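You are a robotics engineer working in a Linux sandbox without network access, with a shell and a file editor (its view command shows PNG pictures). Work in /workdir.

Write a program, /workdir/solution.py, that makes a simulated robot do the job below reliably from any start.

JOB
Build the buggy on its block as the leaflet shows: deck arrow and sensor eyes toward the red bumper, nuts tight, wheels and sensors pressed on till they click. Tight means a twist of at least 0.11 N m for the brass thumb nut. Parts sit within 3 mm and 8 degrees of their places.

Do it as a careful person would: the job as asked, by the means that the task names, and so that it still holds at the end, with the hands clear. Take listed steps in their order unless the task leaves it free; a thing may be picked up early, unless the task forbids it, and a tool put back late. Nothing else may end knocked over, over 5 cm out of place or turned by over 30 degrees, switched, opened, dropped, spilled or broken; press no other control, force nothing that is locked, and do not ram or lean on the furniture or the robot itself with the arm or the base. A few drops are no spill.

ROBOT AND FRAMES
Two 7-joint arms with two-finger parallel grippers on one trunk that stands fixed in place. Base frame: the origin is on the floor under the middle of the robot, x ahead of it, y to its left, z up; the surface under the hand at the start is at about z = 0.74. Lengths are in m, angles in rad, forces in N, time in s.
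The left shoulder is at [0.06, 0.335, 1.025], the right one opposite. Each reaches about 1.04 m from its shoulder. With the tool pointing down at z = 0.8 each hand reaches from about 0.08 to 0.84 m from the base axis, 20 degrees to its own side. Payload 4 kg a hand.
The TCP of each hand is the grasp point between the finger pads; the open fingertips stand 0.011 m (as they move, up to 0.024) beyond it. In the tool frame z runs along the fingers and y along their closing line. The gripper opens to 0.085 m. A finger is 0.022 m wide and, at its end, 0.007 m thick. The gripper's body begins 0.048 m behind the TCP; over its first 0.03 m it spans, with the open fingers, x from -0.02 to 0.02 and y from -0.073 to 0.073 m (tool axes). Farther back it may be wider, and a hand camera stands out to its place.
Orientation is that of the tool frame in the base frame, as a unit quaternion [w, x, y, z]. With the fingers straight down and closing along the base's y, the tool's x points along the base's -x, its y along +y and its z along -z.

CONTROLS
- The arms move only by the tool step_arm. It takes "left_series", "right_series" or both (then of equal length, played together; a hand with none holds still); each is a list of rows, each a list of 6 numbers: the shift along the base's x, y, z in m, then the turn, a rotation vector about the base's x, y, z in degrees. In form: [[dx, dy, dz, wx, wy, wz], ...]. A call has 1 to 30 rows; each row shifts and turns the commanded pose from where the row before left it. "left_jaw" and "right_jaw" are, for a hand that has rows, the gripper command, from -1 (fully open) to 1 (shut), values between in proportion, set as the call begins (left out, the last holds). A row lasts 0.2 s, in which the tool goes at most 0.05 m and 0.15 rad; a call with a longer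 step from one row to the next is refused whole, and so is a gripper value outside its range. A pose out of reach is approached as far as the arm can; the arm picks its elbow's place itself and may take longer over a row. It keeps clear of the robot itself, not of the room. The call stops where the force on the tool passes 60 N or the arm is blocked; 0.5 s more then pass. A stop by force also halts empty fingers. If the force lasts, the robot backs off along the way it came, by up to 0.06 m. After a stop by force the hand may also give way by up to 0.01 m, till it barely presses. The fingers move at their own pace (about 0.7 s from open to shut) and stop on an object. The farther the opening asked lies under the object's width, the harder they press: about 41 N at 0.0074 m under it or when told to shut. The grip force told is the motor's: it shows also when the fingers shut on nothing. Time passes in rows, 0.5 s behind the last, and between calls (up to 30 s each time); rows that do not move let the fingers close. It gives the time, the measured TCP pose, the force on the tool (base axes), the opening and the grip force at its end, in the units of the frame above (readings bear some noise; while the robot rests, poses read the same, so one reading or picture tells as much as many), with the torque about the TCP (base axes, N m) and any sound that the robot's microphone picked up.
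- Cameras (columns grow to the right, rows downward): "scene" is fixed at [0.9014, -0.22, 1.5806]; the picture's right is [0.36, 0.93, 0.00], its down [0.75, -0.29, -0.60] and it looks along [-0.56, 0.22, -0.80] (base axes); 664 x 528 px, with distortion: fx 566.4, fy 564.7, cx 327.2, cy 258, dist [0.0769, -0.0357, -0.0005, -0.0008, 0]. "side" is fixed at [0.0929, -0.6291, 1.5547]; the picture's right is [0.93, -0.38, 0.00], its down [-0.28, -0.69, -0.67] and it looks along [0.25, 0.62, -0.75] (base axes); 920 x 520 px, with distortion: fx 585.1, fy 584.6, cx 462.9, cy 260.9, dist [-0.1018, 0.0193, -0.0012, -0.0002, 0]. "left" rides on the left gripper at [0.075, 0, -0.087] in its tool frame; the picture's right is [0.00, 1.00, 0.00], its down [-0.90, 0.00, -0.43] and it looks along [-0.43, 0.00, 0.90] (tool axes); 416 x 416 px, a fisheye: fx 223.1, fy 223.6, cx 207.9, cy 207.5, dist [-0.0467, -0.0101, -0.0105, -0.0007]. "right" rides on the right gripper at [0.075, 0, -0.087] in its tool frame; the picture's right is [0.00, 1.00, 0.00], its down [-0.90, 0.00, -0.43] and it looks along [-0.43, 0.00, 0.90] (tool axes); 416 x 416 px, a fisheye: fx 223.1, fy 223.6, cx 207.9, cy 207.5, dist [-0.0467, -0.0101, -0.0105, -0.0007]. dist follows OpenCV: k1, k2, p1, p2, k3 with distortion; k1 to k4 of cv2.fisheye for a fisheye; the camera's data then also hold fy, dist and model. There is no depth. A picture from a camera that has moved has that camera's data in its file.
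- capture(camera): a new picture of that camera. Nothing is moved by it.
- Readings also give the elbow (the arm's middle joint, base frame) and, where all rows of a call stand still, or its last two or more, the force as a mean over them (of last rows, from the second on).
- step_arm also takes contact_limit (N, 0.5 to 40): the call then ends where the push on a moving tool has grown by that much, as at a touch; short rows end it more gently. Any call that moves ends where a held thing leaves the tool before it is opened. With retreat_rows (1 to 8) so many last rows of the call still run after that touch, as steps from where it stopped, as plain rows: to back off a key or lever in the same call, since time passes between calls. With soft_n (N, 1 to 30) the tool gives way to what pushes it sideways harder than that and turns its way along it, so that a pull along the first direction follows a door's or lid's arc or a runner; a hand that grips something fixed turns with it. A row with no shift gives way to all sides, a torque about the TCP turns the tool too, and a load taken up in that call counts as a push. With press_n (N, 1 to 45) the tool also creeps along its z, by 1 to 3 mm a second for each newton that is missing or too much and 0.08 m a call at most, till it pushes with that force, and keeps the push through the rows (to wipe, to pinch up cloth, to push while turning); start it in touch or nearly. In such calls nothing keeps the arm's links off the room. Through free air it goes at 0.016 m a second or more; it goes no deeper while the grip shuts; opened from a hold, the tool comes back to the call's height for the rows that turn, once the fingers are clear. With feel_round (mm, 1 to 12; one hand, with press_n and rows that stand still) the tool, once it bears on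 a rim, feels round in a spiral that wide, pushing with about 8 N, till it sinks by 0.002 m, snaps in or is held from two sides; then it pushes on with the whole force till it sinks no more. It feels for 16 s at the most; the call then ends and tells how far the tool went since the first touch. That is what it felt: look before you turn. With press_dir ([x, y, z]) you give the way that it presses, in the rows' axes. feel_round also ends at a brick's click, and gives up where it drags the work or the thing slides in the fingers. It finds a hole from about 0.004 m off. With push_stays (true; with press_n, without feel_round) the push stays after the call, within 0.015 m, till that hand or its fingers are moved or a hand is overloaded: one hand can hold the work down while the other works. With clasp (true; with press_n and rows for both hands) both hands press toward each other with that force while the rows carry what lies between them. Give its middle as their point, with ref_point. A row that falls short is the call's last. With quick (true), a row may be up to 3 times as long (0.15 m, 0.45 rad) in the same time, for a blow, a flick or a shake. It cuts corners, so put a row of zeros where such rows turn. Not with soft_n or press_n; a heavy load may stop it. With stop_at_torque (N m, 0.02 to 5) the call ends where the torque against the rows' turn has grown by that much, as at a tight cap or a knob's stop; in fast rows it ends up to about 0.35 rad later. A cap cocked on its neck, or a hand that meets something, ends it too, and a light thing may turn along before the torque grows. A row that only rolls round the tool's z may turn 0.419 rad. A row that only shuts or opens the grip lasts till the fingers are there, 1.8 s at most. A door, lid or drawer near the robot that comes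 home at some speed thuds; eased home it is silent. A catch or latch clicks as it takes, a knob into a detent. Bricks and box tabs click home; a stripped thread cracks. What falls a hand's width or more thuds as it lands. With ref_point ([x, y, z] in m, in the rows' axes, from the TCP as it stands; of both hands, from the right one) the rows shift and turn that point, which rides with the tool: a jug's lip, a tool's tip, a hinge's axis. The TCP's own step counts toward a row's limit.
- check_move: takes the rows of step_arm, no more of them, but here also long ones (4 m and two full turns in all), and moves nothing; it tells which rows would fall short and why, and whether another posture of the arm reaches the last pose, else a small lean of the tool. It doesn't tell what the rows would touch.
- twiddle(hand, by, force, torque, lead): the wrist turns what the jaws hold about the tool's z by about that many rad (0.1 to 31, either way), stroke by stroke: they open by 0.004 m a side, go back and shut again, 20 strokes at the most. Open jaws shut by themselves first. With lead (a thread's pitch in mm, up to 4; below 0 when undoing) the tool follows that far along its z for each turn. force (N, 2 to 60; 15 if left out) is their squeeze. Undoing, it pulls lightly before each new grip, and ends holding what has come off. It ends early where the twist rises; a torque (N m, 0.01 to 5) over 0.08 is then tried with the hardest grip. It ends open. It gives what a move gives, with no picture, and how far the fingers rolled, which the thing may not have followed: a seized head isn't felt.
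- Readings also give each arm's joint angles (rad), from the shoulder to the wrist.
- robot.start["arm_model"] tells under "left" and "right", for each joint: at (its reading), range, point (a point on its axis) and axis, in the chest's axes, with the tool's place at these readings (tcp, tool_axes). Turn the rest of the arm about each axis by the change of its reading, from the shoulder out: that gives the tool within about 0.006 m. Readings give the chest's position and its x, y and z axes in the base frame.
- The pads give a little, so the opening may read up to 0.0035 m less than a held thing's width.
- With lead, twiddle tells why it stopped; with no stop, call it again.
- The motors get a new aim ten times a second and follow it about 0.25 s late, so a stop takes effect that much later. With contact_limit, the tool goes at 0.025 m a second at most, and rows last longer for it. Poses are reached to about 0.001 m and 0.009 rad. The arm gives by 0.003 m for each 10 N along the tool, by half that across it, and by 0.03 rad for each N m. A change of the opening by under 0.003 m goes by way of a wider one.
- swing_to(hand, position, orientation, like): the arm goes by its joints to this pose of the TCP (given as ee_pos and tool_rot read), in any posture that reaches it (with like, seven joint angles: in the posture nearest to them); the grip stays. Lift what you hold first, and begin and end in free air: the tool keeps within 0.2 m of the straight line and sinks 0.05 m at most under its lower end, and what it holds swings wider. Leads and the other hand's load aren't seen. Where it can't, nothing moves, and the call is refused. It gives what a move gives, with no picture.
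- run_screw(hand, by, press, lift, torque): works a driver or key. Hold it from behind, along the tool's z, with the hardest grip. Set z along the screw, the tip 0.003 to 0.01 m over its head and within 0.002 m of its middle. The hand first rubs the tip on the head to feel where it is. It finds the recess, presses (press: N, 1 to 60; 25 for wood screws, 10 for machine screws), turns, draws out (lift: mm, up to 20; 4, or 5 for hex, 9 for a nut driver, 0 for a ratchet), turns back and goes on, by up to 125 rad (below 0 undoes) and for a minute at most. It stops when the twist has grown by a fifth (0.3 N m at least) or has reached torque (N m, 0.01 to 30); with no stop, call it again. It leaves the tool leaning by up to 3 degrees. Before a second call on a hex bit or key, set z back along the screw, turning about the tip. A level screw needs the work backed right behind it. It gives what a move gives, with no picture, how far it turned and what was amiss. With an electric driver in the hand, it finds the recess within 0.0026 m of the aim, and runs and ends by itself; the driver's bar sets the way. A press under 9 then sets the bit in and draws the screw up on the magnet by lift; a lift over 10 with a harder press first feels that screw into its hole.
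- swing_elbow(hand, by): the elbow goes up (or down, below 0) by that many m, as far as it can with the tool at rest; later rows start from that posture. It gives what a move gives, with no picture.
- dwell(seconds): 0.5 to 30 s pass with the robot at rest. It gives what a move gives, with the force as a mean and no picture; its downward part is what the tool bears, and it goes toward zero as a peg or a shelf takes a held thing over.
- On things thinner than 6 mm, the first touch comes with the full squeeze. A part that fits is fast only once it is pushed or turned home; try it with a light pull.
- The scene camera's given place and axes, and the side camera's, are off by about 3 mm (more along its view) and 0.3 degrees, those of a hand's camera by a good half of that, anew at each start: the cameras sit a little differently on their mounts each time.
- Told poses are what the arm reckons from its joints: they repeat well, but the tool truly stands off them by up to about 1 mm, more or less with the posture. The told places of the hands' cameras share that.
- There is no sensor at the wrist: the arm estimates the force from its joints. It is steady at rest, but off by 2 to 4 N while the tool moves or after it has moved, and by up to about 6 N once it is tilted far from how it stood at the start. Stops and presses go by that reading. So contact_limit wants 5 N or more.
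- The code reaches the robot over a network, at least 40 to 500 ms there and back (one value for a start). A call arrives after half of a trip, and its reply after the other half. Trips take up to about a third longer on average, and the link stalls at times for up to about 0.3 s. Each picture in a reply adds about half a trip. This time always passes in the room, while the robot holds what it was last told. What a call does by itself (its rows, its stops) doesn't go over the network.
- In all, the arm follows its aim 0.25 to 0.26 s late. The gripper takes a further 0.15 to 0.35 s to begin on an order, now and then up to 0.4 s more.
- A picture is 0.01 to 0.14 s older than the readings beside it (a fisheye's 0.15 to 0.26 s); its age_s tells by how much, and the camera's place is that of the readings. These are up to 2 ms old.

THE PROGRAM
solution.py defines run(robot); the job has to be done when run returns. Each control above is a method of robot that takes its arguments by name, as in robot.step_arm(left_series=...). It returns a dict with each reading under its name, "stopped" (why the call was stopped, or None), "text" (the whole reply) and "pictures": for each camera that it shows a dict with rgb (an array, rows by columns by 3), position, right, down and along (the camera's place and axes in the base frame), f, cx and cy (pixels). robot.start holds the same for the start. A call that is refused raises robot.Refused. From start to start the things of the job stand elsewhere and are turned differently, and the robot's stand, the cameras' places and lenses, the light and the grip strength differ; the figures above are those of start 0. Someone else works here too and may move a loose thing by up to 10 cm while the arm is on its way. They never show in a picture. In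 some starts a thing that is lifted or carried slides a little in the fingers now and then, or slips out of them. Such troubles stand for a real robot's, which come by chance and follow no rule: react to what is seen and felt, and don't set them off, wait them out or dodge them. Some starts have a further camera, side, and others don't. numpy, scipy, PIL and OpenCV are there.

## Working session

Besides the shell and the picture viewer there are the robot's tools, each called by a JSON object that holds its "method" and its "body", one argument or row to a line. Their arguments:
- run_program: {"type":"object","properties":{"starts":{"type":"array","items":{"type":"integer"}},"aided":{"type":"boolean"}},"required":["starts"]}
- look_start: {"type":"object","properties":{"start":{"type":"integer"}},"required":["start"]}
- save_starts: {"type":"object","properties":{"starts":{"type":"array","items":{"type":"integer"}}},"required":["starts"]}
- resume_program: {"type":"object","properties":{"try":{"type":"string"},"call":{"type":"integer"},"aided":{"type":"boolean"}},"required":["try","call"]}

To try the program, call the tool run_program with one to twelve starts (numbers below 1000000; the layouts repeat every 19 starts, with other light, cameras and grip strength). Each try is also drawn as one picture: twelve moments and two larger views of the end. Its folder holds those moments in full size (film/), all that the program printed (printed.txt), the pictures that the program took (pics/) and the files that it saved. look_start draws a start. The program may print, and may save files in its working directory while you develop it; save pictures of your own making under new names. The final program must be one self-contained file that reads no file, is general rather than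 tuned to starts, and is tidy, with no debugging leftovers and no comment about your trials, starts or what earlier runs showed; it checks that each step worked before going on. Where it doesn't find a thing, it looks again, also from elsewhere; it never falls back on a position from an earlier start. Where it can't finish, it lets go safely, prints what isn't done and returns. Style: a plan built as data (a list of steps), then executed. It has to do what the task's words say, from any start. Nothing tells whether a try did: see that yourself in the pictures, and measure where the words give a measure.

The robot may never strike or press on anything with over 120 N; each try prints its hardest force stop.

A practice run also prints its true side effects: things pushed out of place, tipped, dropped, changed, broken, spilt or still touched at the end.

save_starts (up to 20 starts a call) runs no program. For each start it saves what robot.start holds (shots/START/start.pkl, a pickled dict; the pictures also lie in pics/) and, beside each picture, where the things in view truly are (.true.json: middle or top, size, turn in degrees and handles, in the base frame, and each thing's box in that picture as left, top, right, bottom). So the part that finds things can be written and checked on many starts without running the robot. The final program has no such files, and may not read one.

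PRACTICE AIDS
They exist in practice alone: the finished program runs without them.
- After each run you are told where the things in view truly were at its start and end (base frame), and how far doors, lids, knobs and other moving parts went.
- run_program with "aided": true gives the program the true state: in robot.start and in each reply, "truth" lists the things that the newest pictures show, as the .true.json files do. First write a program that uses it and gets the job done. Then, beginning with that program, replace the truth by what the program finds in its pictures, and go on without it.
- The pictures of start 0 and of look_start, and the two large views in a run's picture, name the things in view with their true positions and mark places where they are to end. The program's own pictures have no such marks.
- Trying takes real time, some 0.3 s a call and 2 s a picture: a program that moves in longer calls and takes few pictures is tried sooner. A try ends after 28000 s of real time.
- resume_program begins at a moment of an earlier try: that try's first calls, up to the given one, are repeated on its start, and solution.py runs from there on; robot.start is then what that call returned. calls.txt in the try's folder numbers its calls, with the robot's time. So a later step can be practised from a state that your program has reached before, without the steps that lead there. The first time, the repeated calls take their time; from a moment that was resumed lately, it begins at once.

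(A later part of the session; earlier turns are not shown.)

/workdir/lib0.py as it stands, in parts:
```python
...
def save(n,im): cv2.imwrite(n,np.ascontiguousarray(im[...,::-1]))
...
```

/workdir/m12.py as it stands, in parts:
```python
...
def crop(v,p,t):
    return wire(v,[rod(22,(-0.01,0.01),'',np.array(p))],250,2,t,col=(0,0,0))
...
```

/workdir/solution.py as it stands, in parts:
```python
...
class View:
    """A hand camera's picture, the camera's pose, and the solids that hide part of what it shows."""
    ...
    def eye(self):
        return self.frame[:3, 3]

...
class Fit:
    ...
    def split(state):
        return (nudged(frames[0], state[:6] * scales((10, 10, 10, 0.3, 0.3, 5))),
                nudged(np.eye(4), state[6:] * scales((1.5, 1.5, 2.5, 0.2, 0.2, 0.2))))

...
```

{"method": "run_program", "body": {
  "starts": [108,109,110,111,112,113,114,115]
}}

```text
start 108: the program ran to its end; ended at 1829 s after 764 calls; force stops 0; side effects: none; picture: runs/024_start108/film.png
truly, at the start (base frame, m): purple drive battery middle [0.291, 0.235, 0.755], turned -83.0 degrees; yellow gear motor middle [0.411, 0.06, 0.759], turned 90.0 degrees; white deck spacer middle [0.297, -0.303, 0.759], turned -147.0 degrees; yellow gear motor middle [0.478, 0.06, 0.759], turned 90.0 degrees; white deck spacer middle [0.353, 0.216, 0.759], turned -89.0 degrees; yellow gear motor middle [0.411, 0.165, 0.759], turned -90.0 degrees; white deck spacer middle [0.349, -0.062, 0.759], turned -84.0 degrees; yellow gear motor middle [0.478, 0.165, 0.759], turned -90.0 degrees; white deck spacer middle [0.279, -0.184, 0.759], turned 143.0 degrees; orange buggy deck middle [0.44, -0.352, 0.776], turned -90.0 degrees; white-rimmed road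 wheel middle [0.561, 0.067, 0.778], turned -90.0 degrees; white-rimmed road wheel middle [0.561, 0.162, 0.778], turned -90.0 degrees; white-rimmed road wheel middle [0.562, -0.303, 0.778], turned -90.0 degrees; white-rimmed road wheel middle [0.562, -0.398, 0.778], turned -90.0 degrees; brass thumb nut middle [0.248, 0.168, 0.745], turned -46.0 degrees; brass thumb nut middle [0.262, -0.023, 0.745], turned 72.0 degrees
truly, at the end (base frame, m): yellow gear motor middle [0.436, -0.16, 0.786], turned 89.0 degrees; white deck spacer middle [0.448, -0.034, 0.786], turned -79.0 degrees; yellow gear motor middle [0.531, -0.161, 0.786], turned 90.0 degrees; white deck spacer middle [0.52, -0.035, 0.786], turned 18.0 degrees; yellow gear motor middle [0.436, -0.08, 0.786], turned -90.0 degrees; white deck spacer middle [0.52, -0.207, 0.786], turned 23.0 degrees; yellow gear motor middle [0.532, -0.081, 0.786], turned -91.0 degrees; white deck spacer middle [0.448, -0.206, 0.786], turned -159.0 degrees; orange buggy deck middle [0.484, -0.12, 0.812], turned -90.0 degrees; white-rimmed road wheel middle [0.552, -0.06, 0.786], turned 90.0 degrees; white-rimmed road wheel middle [0.416, -0.058, 0.786], turned -90.0 degrees; white-rimmed road wheel middle [0.551, -0.182, 0.786], turned 89.0 degrees; white-rimmed road wheel middle [0.416, -0.181, 0.786], turned -91.0 degrees; brass thumb nut middle [0.52, -0.035, 0.806], turned -72.0 degrees; brass thumb nut middle [0.519, -0.207, 0.806], turned -66.0 degrees; brass thumb nut middle [0.447, -0.207, 0.806], turned -27.0 degrees
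The buggy is built.

start 109: the program ran to its end; ended at 1746 s after 856 calls; force stops 0; side effects: none; picture: runs/024_start109/film.png
truly, at the start (base frame, m): purple drive battery middle [0.37, 0.184, 0.757], turned 61.0 degrees; yellow gear motor middle [0.461, 0.06, 0.759], turned 90.0 degrees; white deck spacer middle [0.643, -0.116, 0.759], turned -149.0 degrees; yellow gear motor middle [0.529, 0.06, 0.759], turned 90.0 degrees; white deck spacer middle [0.568, 0.03, 0.759], turned 128.0 degrees; yellow gear motor middle [0.461, 0.165, 0.759], turned -90.0 degrees; white deck spacer middle [0.375, -0.045, 0.759], turned 159.0 degrees; yellow gear motor middle [0.529, 0.165, 0.759], turned -90.0 degrees; white deck spacer middle [0.313, -0.304, 0.746], turned -90.0 degrees; orange buggy deck middle [0.49, -0.352, 0.776], turned -90.0 degrees; white-rimmed road wheel middle [0.612, 0.066, 0.778], turned -90.0 degrees; white-rimmed road wheel middle [0.612, 0.161, 0.778], turned -90.0 degrees; white-rimmed road wheel middle [0.612, -0.304, 0.778], turned -90.0 degrees; white-rimmed road wheel middle [0.612, -0.399, 0.778], turned -90.0 degrees; brass thumb nut middle [0.326, -0.409, 0.753], turned 105.0 degrees; brass thumb nut middle [0.316, -0.093, 0.748], turned 65.0 degrees
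truly, at the end (base frame, m): purple drive battery middle [0.535, -0.121, 0.784], turned -90.0 degrees; yellow gear motor middle [0.487, -0.16, 0.786], turned 90.0 degrees; white deck spacer middle [0.57, -0.207, 0.786], turned -67.0 degrees; yellow gear motor middle [0.582, -0.161, 0.786], turned 90.0 degrees; white deck spacer middle [0.571, -0.035, 0.786], turned -167.0 degrees; yellow gear motor middle [0.487, -0.08, 0.786], turned -90.0 degrees; white deck spacer middle [0.498, -0.206, 0.786], turned -67.0 degrees; yellow gear motor middle [0.583, -0.081, 0.786], turned -90.0 degrees; white deck spacer middle [0.499, -0.035, 0.786], turned 129.0 degrees; orange buggy deck middle [0.535, -0.121, 0.812], turned -90.0 degrees; white-rimmed road wheel middle [0.603, -0.059, 0.786], turned 90.0 degrees; white-rimmed road wheel middle [0.467, -0.059, 0.786], turned -90.0 degrees; white-rimmed road wheel middle [0.602, -0.182, 0.786], turned 89.0 degrees; white-rimmed road wheel middle [0.467, -0.182, 0.786], turned -90.0 degrees; brass thumb nut middle [0.571, -0.035, 0.806], turned 134.0 degrees; brass thumb nut middle [0.499, -0.035, 0.806], turned -153.0 degrees
front left nut: the nut isn't where it was
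The buggy is built.

start 110: the program ran to its end; ended at 1703 s after 790 calls; force stops 0; side effects: none; picture: runs/024_start110/film.png
truly, at the start (base frame, m): purple drive battery middle [0.298, 0.229, 0.756], turned 59.0 degrees; yellow gear motor middle [0.411, 0.06, 0.759], turned 90.0 degrees; white deck spacer middle [0.35, -0.296, 0.759], turned -28.0 degrees; yellow gear motor middle [0.478, 0.06, 0.759], turned 90.0 degrees; white deck spacer middle [0.392, -0.133, 0.759], turned 79.0 degrees; yellow gear motor middle [0.411, 0.165, 0.759], turned -90.0 degrees; white deck spacer middle [0.452, 0.004, 0.759], turned -162.0 degrees; yellow gear motor middle [0.478, 0.165, 0.759], turned -90.0 degrees; white deck spacer middle [0.255, 0.135, 0.751], turned -43.0 degrees; orange buggy deck middle [0.44, -0.352, 0.776], turned -90.0 degrees; white-rimmed road wheel middle [0.561, 0.067, 0.778], turned -90.0 degrees; white-rimmed road wheel middle [0.561, 0.162, 0.778], turned -90.0 degrees; white-rimmed road wheel middle [0.562, -0.303, 0.778], turned -90.0 degrees; white-rimmed road wheel middle [0.562, -0.398, 0.778], turned -90.0 degrees; brass thumb nut middle [0.289, 0.04, 0.753], turned -87.0 degrees; brass thumb nut middle [0.282, -0.092, 0.753], turned 170.0 degrees
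truly, at the end (base frame, m): purple drive battery middle [0.485, -0.121, 0.784], turned -90.0 degrees; yellow gear motor middle [0.437, -0.16, 0.786], turned 90.0 degrees; white deck spacer middle [0.449, -0.206, 0.786], turned 47.0 degrees; yellow gear motor middle [0.533, -0.16, 0.786], turned 90.0 degrees; white deck spacer middle [0.521, -0.206, 0.786], turned 140.0 degrees; yellow gear motor middle [0.437, -0.079, 0.786], turned -90.0 degrees; white deck spacer middle [0.521, -0.034, 0.786], turned -114.0 degrees; yellow gear motor middle [0.532, -0.081, 0.786], turned -90.0 degrees; white deck spacer middle [0.449, -0.034, 0.786], turned -88.0 degrees; orange buggy deck middle [0.485, -0.12, 0.812], turned -90.0 degrees; white-rimmed road wheel middle [0.552, -0.059, 0.786], turned 90.0 degrees; white-rimmed road wheel middle [0.417, -0.058, 0.786], turned -91.0 degrees; white-rimmed road wheel middle [0.553, -0.182, 0.786], turned 89.0 degrees; white-rimmed road wheel middle [0.417, -0.181, 0.786], turned -91.0 degrees; brass thumb nut middle [0.521, -0.034, 0.806], turned -142.0 degrees; brass thumb nut middle [0.449, -0.206, 0.806], turned 125.0 degrees
The buggy is built.

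start 111: the program ran to its end; ended at 1851 s after 932 calls; force stops 0; side effects: none; picture: runs/024_start111/film.png
truly, at the start (base frame, m): purple drive battery middle [0.316, 0.187, 0.755], turned 136.0 degrees; yellow gear motor middle [0.411, 0.01, 0.759], turned 90.0 degrees; white deck spacer middle [0.281, 0.107, 0.759], turned -113.0 degrees; yellow gear motor middle [0.478, 0.01, 0.759], turned 90.0 degrees; white deck spacer middle [0.584, -0.165, 0.759], turned 11.0 degrees; yellow gear motor middle [0.411, 0.115, 0.759], turned -90.0 degrees; white deck spacer middle [0.277, -0.135, 0.759], turned 58.0 degrees; yellow gear motor middle [0.478, 0.115, 0.759], turned -90.0 degrees; white deck spacer middle [0.405, -0.267, 0.759], turned 17.0 degrees; orange buggy deck middle [0.44, -0.402, 0.776], turned -90.0 degrees; white-rimmed road wheel middle [0.561, 0.017, 0.778], turned -90.0 degrees; white-rimmed road wheel middle [0.561, 0.112, 0.778], turned -90.0 degrees; white-rimmed road wheel middle [0.562, -0.353, 0.778], turned -90.0 degrees; white-rimmed road wheel middle [0.562, -0.448, 0.778], turned -90.0 degrees; brass thumb nut middle [0.335, -0.245, 0.753], turned -90.0 degrees; brass thumb nut middle [0.366, -0.036, 0.753], turned 96.0 degrees
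truly, at the end (base frame, m): purple drive battery middle [0.486, -0.173, 0.784], turned -92.0 degrees; yellow gear motor middle [0.437, -0.211, 0.786], turned 87.0 degrees; white deck spacer middle [0.454, -0.085, 0.786], turned -173.0 degrees; yellow gear motor middle [0.532, -0.215, 0.786], turned 88.0 degrees; white deck spacer middle [0.519, -0.26, 0.786], turned 79.0 degrees; yellow gear motor middle [0.44, -0.131, 0.786], turned -92.0 degrees; white deck spacer middle [0.526, -0.088, 0.786], turned 151.0 degrees; yellow gear motor middle [0.536, -0.135, 0.786], turned -92.0 degrees; white deck spacer middle [0.447, -0.257, 0.786], turned 87.0 degrees; orange buggy deck middle [0.487, -0.172, 0.812], turned -93.0 degrees; white-rimmed road wheel middle [0.562, 0.016, 0.778], turned -90.0 degrees; white-rimmed road wheel middle [0.486, 0.025, 0.76], turned -55.0 degrees; white-rimmed road wheel middle [0.562, -0.354, 0.778], turned -90.0 degrees; white-rimmed road wheel middle [0.562, -0.449, 0.778], turned -90.0 degrees; brass thumb nut middle [0.335, -0.245, 0.753], turned -90.0 degrees; brass thumb nut middle [0.446, -0.257, 0.806], turned 53.0 degrees
rear right nut: no nut is to be seen
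rear right nut: no nut is to be seen
rear right nut: no nut is to be seen
rear right nut: no nut is to be seen
rear right nut: no nut is to be seen
rear right nut: no nut is to be seen
rear right nut: no nut is to be seen
rear right nut: no nut is to be seen
Not done: rear right nut, tightening the rear right nut, setting the buggy straight for its wheels, front left wheel, front right wheel, rear left wheel, rear right wheel, setting the buggy straight for its sensors, sonar, scanner, setting the buggy straight on its block, last check

start 112: the program ran to its end; ended at 1682 s after 780 calls; force stops 0; side effects: none; picture: runs/024_start112/film.png
truly, at the start (base frame, m): purple drive battery middle [0.518, 0.331, 0.749], turned -105.0 degrees; yellow gear motor middle [0.361, 0.109, 0.759], turned 90.0 degrees; white deck spacer middle [0.542, -0.129, 0.759], turned -156.0 degrees; yellow gear motor middle [0.429, 0.109, 0.759], turned 90.0 degrees; white deck spacer middle [0.365, 0.348, 0.751], turned -22.0 degrees; yellow gear motor middle [0.361, 0.215, 0.759], turned -90.0 degrees; white deck spacer middle [0.537, -0.034, 0.759], turned 95.0 degrees; yellow gear motor middle [0.429, 0.215, 0.759], turned -90.0 degrees; white deck spacer middle [0.264, 0.175, 0.759], turned 109.0 degrees; orange buggy deck middle [0.39, -0.302, 0.776], turned -90.0 degrees; white-rimmed road wheel middle [0.512, 0.116, 0.778], turned -90.0 degrees; white-rimmed road wheel middle [0.512, 0.211, 0.778], turned -90.0 degrees; white-rimmed road wheel middle [0.512, -0.254, 0.778], turned -90.0 degrees; white-rimmed road wheel middle [0.512, -0.349, 0.778], turned -90.0 degrees; brass thumb nut middle [0.505, 0.025, 0.753], turned -158.0 degrees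; brass thumb nut middle [0.56, -0.292, 0.753], turned 50.0 degrees
truly, at the end (base frame, m): purple drive battery middle [0.436, -0.071, 0.784], turned -90.0 degrees; yellow gear motor middle [0.387, -0.111, 0.786], turned 90.0 degrees; white deck spacer middle [0.471, -0.157, 0.786], turned -124.0 degrees; yellow gear motor middle [0.483, -0.111, 0.786], turned 91.0 degrees; white deck spacer middle [0.4, 0.015, 0.786], turned -110.0 degrees; yellow gear motor middle [0.388, -0.03, 0.786], turned -90.0 degrees; white deck spacer middle [0.399, -0.157, 0.786], turned 153.0 degrees; yellow gear motor middle [0.483, -0.031, 0.786], turned -90.0 degrees; white deck spacer middle [0.472, 0.015, 0.786], turned 83.0 degrees; orange buggy deck middle [0.436, -0.071, 0.812], turned -90.0 degrees; white-rimmed road wheel middle [0.503, -0.01, 0.786], turned 90.0 degrees; white-rimmed road wheel middle [0.367, -0.009, 0.786], turned -90.0 degrees; white-rimmed road wheel middle [0.503, -0.132, 0.786], turned 89.0 degrees; white-rimmed road wheel middle [0.367, -0.132, 0.786], turned -90.0 degrees; brass thumb nut middle [0.471, 0.015, 0.806], turned -135.0 degrees; brass thumb nut middle [0.399, -0.157, 0.806], turned 67.0 degrees
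rear left motor: the motor slipped out of the fingers
rear right nut: the nut isn't where it was
The buggy is built.

start 113: the program ran to its end; ended at 1989 s after 837 calls; force stops 0; side effects: none; picture: runs/024_start113/film.png
truly, at the start (base frame, m): purple drive battery middle [0.373, 0.297, 0.754], turned -28.0 degrees; yellow gear motor middle [0.411, 0.11, 0.759], turned 90.0 degrees; white deck spacer middle [0.656, 0.154, 0.751], turned 124.0 degrees; yellow gear motor middle [0.478, 0.11, 0.759], turned 90.0 degrees; white deck spacer middle [0.28, 0.264, 0.759], turned -122.0 degrees; yellow gear motor middle [0.411, 0.215, 0.759], turned -90.0 degrees; white deck spacer middle [0.287, -0.337, 0.759], turned -54.0 degrees; yellow gear motor middle [0.478, 0.215, 0.759], turned -90.0 degrees; white deck spacer middle [0.382, -0.062, 0.759], turned 74.0 degrees; orange buggy deck middle [0.44, -0.302, 0.776], turned -90.0 degrees; white-rimmed road wheel middle [0.561, 0.117, 0.778], turned -90.0 degrees; white-rimmed road wheel middle [0.561, 0.212, 0.778], turned -90.0 degrees; white-rimmed road wheel middle [0.562, -0.253, 0.778], turned -90.0 degrees; white-rimmed road wheel middle [0.562, -0.348, 0.778], turned -90.0 degrees; brass thumb nut middle [0.52, -0.205, 0.753], turned -57.0 degrees; brass thumb nut middle [0.591, -0.185, 0.753], turned 159.0 degrees
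truly, at the end (base frame, m): purple drive battery middle [0.485, -0.071, 0.784], turned -90.0 degrees; yellow gear motor middle [0.436, -0.111, 0.786], turned 90.0 degrees; white deck spacer middle [0.52, 0.015, 0.786], turned 79.0 degrees; yellow gear motor middle [0.532, -0.111, 0.786], turned 91.0 degrees; white deck spacer middle [0.448, 0.015, 0.786], turned 157.0 degrees; yellow gear motor middle [0.436, -0.03, 0.786], turned -90.0 degrees; white deck spacer middle [0.448, -0.157, 0.786], turned 30.0 degrees; yellow gear motor middle [0.532, -0.031, 0.786], turned -90.0 degrees; white deck spacer middle [0.52, -0.157, 0.786], turned 113.0 degrees; orange buggy deck middle [0.485, -0.071, 0.812], turned -90.0 degrees; white-rimmed road wheel middle [0.552, -0.01, 0.786], turned 90.0 degrees; white-rimmed road wheel middle [0.416, -0.009, 0.786], turned -82.0 degrees; white-rimmed road wheel middle [0.552, -0.132, 0.786], turned 89.0 degrees; white-rimmed road wheel middle [0.416, -0.132, 0.786], turned -90.0 degrees; brass thumb nut middle [0.52, -0.157, 0.806], turned -30.0 degrees; brass thumb nut middle [0.448, -0.157, 0.806], turned 172.0 degrees
rear right wheel: the wheel slipped out of the fingers
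The buggy is built.

start 114: the program ran to its end; ended at 1622 s after 728 calls; force stops 0; side effects: none; picture: runs/024_start114/film.png
truly, at the start (base frame, m): purple drive battery middle [0.343, 0.095, 0.757], turned -138.0 degrees; yellow gear motor middle [0.361, 0.21, 0.759], turned 90.0 degrees; white deck spacer middle [0.279, -0.005, 0.759], turned 147.0 degrees; yellow gear motor middle [0.428, 0.21, 0.759], turned 90.0 degrees; white deck spacer middle [0.231, -0.103, 0.759], turned 84.0 degrees; yellow gear motor middle [0.361, 0.315, 0.759], turned -90.0 degrees; white deck spacer middle [0.508, -0.073, 0.759], turned 5.0 degrees; yellow gear motor middle [0.428, 0.315, 0.759], turned -90.0 degrees; white deck spacer middle [0.402, 0.155, 0.759], turned -139.0 degrees; orange buggy deck middle [0.39, -0.202, 0.776], turned -90.0 degrees; white-rimmed road wheel middle [0.511, 0.217, 0.778], turned -90.0 degrees; white-rimmed road wheel middle [0.511, 0.312, 0.778], turned -90.0 degrees; white-rimmed road wheel middle [0.512, -0.153, 0.778], turned -90.0 degrees; white-rimmed road wheel middle [0.512, -0.248, 0.778], turned -90.0 degrees; brass thumb nut middle [0.597, -0.123, 0.745], turned 77.0 degrees; brass thumb nut middle [0.244, -0.305, 0.753], turned 5.0 degrees
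truly, at the end (base frame, m): purple drive battery middle [0.434, 0.029, 0.784], turned -90.0 degrees; yellow gear motor middle [0.386, -0.011, 0.786], turned 90.0 degrees; white deck spacer middle [0.398, -0.056, 0.786], turned 158.0 degrees; yellow gear motor middle [0.481, -0.01, 0.786], turned 91.0 degrees; white deck spacer middle [0.398, 0.116, 0.786], turned 68.0 degrees; yellow gear motor middle [0.386, 0.07, 0.786], turned -90.0 degrees; white deck spacer middle [0.47, -0.056, 0.786], turned -41.0 degrees; yellow gear motor middle [0.482, 0.069, 0.786], turned -90.0 degrees; white deck spacer middle [0.47, 0.116, 0.786], turned 175.0 degrees; orange buggy deck middle [0.435, 0.03, 0.812], turned -90.0 degrees; white-rimmed road wheel middle [0.502, 0.091, 0.786], turned 91.0 degrees; white-rimmed road wheel middle [0.366, 0.091, 0.786], turned -90.0 degrees; white-rimmed road wheel middle [0.502, -0.032, 0.786], turned 91.0 degrees; white-rimmed road wheel middle [0.366, -0.032, 0.786], turned -90.0 degrees; brass thumb nut middle [0.47, -0.056, 0.806], turned 40.0 degrees; brass thumb nut middle [0.398, 0.116, 0.806], turned 28.0 degrees
The buggy is built.

start 115: the program ran to its end; ended at 1869 s after 725 calls; force stops 0; side effects: none; picture: runs/024_start115/film.png
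truly, at the start (base frame, m): purple drive battery middle [0.343, 0.265, 0.757], turned 12.0 degrees; yellow gear motor middle [0.461, 0.16, 0.759], turned 90.0 degrees; white deck spacer middle [0.702, 0.095, 0.751], turned -22.0 degrees; yellow gear motor middle [0.528, 0.16, 0.759], turned 90.0 degrees; white deck spacer middle [0.536, 0.348, 0.751], turned 76.0 degrees; yellow gear motor middle [0.461, 0.265, 0.759], turned -90.0 degrees; white deck spacer middle [0.651, 0.079, 0.759], turned -32.0 degrees; yellow gear motor middle [0.528, 0.265, 0.759], turned -90.0 degrees; white deck spacer middle [0.312, 0.009, 0.751], turned -28.0 degrees; orange buggy deck middle [0.49, -0.252, 0.776], turned -90.0 degrees; white-rimmed road wheel middle [0.611, 0.167, 0.778], turned -90.0 degrees; white-rimmed road wheel middle [0.611, 0.262, 0.778], turned -90.0 degrees; white-rimmed road wheel middle [0.612, -0.203, 0.778], turned -90.0 degrees; white-rimmed road wheel middle [0.612, -0.298, 0.778], turned -90.0 degrees; brass thumb nut middle [0.349, 0.186, 0.753], turned 153.0 degrees; brass thumb nut middle [0.447, -0.029, 0.753], turned -84.0 degrees
truly, at the end (base frame, m): purple drive battery middle [0.536, -0.02, 0.784], turned -90.0 degrees; yellow gear motor middle [0.488, -0.06, 0.786], turned 90.0 degrees; white deck spacer middle [0.572, 0.065, 0.786], turned -82.0 degrees; yellow gear motor middle [0.583, -0.061, 0.786], turned 90.0 degrees; white deck spacer middle [0.5, 0.066, 0.786], turned -15.0 degrees; yellow gear motor middle [0.488, 0.019, 0.786], turned -90.0 degrees; white deck spacer middle [0.572, -0.106, 0.786], turned -93.0 degrees; yellow gear motor middle [0.584, 0.019, 0.786], turned -89.0 degrees; white deck spacer middle [0.5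, -0.106, 0.786], turned -117.0 degrees; orange buggy deck middle [0.536, -0.02, 0.812], turned -90.0 degrees; white-rimmed road wheel middle [0.468, 0.041, 0.786], turned -90.0 degrees; white-rimmed road wheel middle [0.604, 0.041, 0.786], turned 91.0 degrees; white-rimmed road wheel middle [0.604, -0.082, 0.786], turned 91.0 degrees; white-rimmed road wheel middle [0.468, -0.082, 0.786], turned -90.0 degrees; brass thumb nut middle [0.5, 0.065, 0.806], turned 141.0 degrees; brass thumb nut middle [0.572, -0.107, 0.806], turned -96.0 degrees
The buggy is built.
```

```bash
cd /workdir && ls runs/024_start111 runs/024_start111/film && ls runs/024_start111/pics | wc -l && cat runs/024_start111/printed.txt | head -5; ls runs/024_start111/pics | head -40 | tr '\n' ' '
```

```text
runs/024_start111:
calls.txt
film
film.png
pics
printed.txt
solution.py

runs/024_start111/film:
00_0s.png
01_38s.png
02_86s.png
03_171s.png
04_265s.png
05_399s.png
06_630s.png
07_862s.png
08_1135s.png
09_1349s.png
10_1660s.png
11_1851s.png
480
rear right nut: no nut is to be seen
rear right nut: no nut is to be seen
rear right nut: no nut is to be seen
rear right nut: no nut is to be seen
rear right nut: no nut is to be seen
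000_left.json 000_left.png 000_right.json 000_right.png 000_scene.json 000_scene.png 000_side.json 000_side.png 006_right.json 006_right.png 009_right.json 009_right.png 013_right.json 013_right.png 017_right.json 017_right.png 020_right.json 020_right.png 024_right.json 024_right.png 027_right.json 027_right.png 031_right.json 031_right.png 034_right.json 034_right.png 038_right.json 038_right.png 041_right.json 041_right.png 045_right.json 045_right.png 052_left.json 052_left.png 056_left.json 056_left.png 060_left.json 060_left.png 063_left.json 063_left.png 
```

View /workdir/runs/024_start111/film.png

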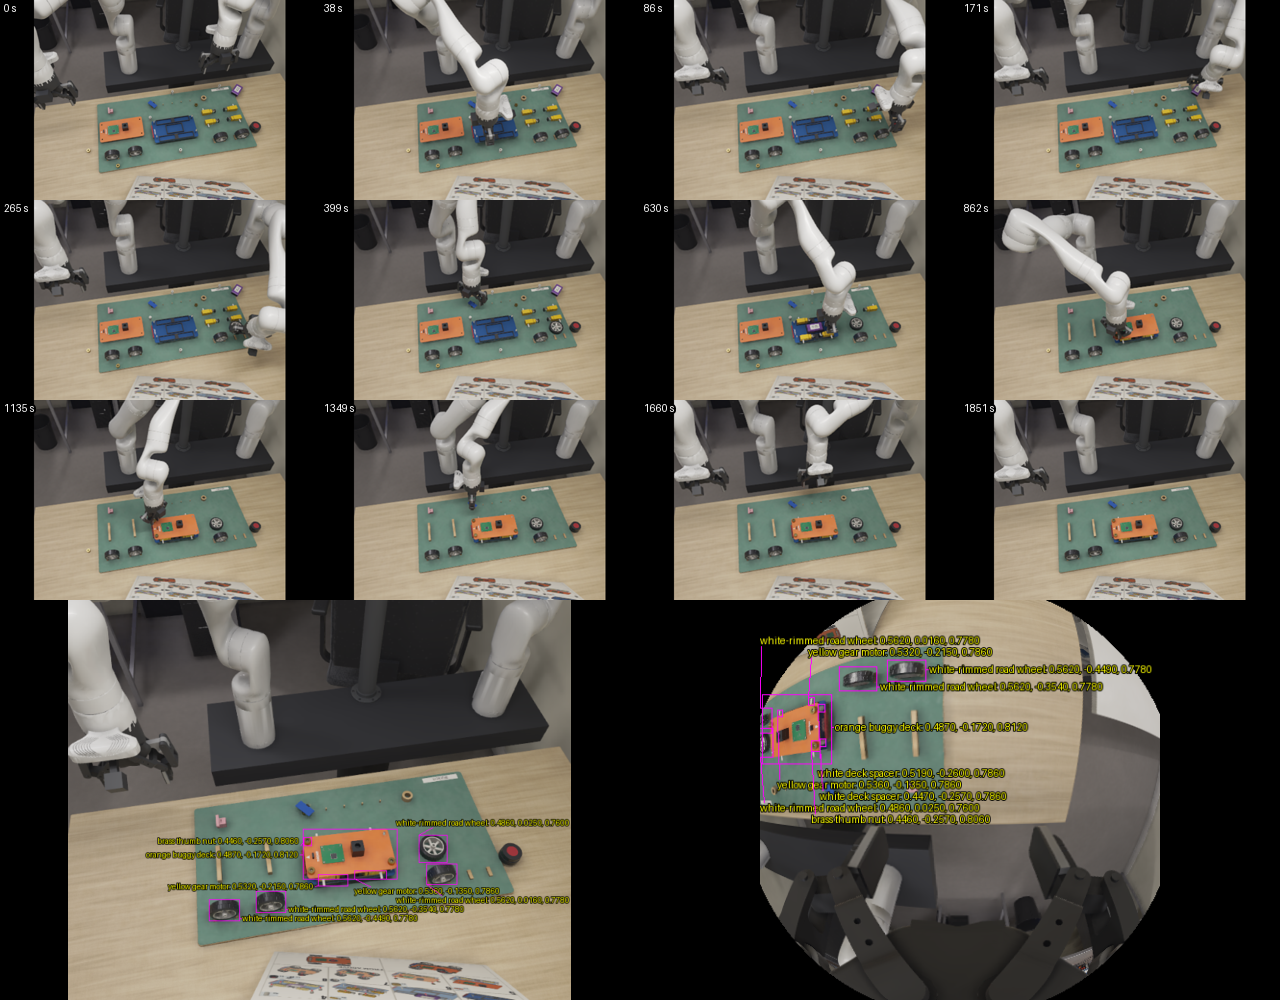

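View /workdir/runs/024_start113/film.png

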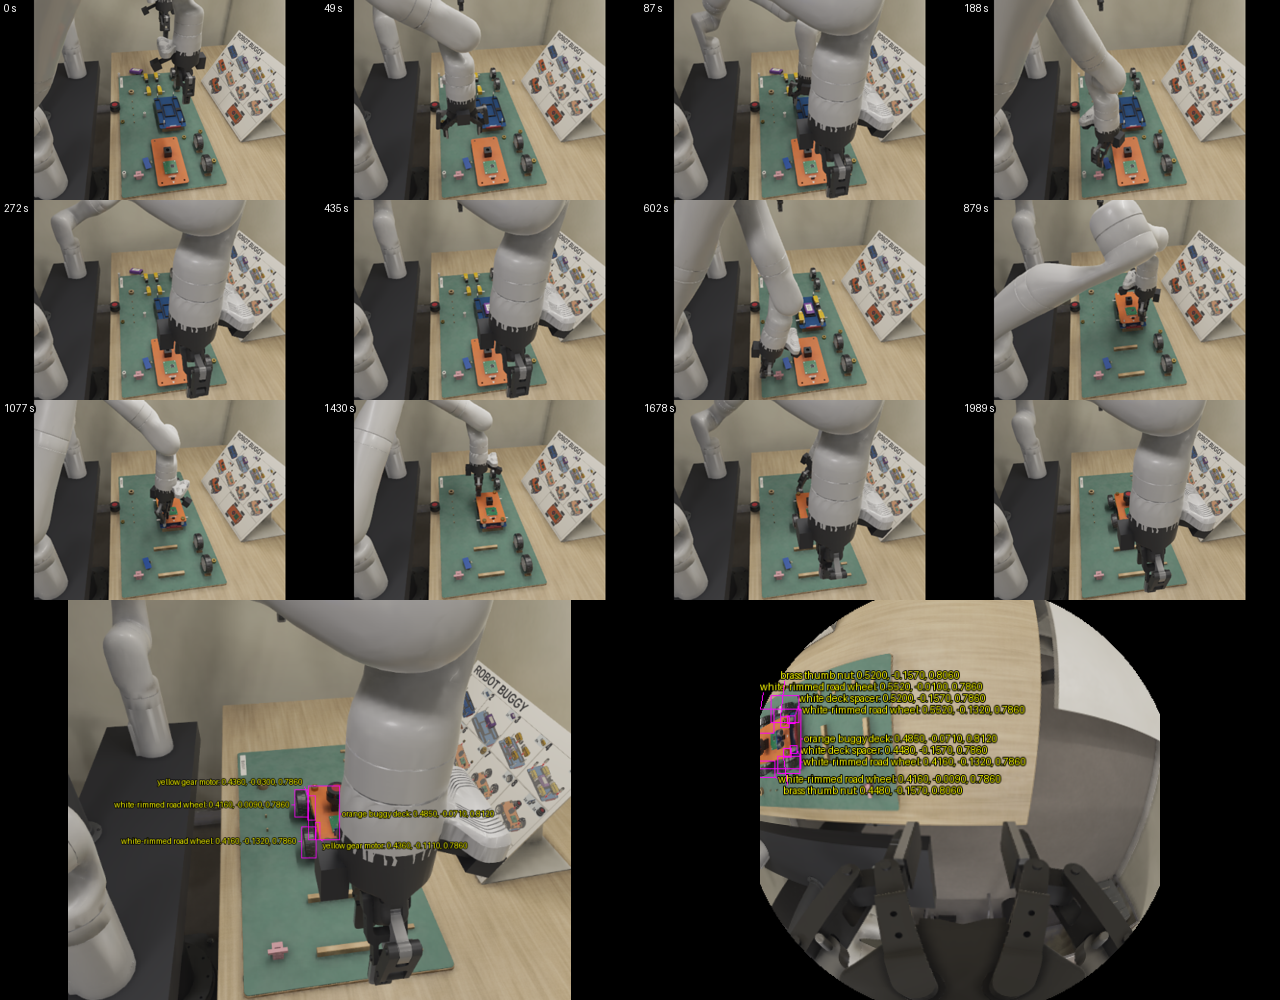

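```bash
cd /workdir && cat > q1.py <<'P'
import sys, json, glob, numpy as np, cv2
from PIL import Image
import solution as S
def load(f):
    j=json.load(open(f)); j['rgb']=np.array(Image.open(f[:-5]+'.png').convert('RGB')); return j
def view(f):
    j=load(f)
    return S.View(j,np.eye(4),[])
def crops(run,point,n=12,r=30,lo=0,hi=1e9,scale=5,out='o.png'):
    L=[]
    for f in sorted(glob.glob(f'runs/{run}/pics/*.json')):
        k=int(f.split('/')[-1].split('_')[0])
        if not lo<=k<=hi or not ('left' in f or 'right' in f): continue
        j=json.load(open(f)); 
        d=np.array(point)-j['position']; c=np.array([d@j['right'],d@j['down'],d@j['along']])
        if c[2]<0.5*np.linalg.norm(c): continue
        L.append((np.linalg.norm(d),k,f,c,j))
    L.sort(key=lambda e:e[0]); T=[]; seen=[]
    for d,k,f,c,j in L:
        if any(np.linalg.norm(np.array(j['position'])-s)<0.03 for s in seen): continue
        seen.append(np.array(j['position']))
        K=np.array([[j['f'],0,j['cx']],[0,j['fy'],j['cy']],[0,0,1]])
        uv=cv2.fisheye.projectPoints(c.reshape(1,1,3),np.zeros(3),np.zeros(3),K,np.array(j['dist'][:4]))[0].ravel()
        im=Image.open(f[:-5]+'.png').convert('RGB').crop((int(uv[0])-r,int(uv[1])-r,int(uv[0])+r,int(uv[1])+r)).resize((2*r*scale,)*2,Image.BICUBIC)
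        a=np.array(im); cv2.putText(a,f'{k} {d:.2f}',(3,14),0,0.5,(255,255,0),1); cv2.circle(a,(int((r+uv[0]%1+.5)*scale),int((r+uv[1]%1+.5)*scale)),2,(255,0,255),1); T.append(a)
        if len(T)==n: break
    while len(T)%4: T.append(T[0]*0)
    Image.fromarray(np.vstack([np.hstack(T[i:i+4]) for i in range(0,len(T),4)])).save(out)
if __name__=='__main__':
    crops('024_start111',[0.335,-0.245,0.753])
    crops('024_start113',[0.416,-0.009,0.786],n=8,r=75,scale=2,lo=700,out='v/o2.png')
P
python q1.py
```

```text
(no output)
```

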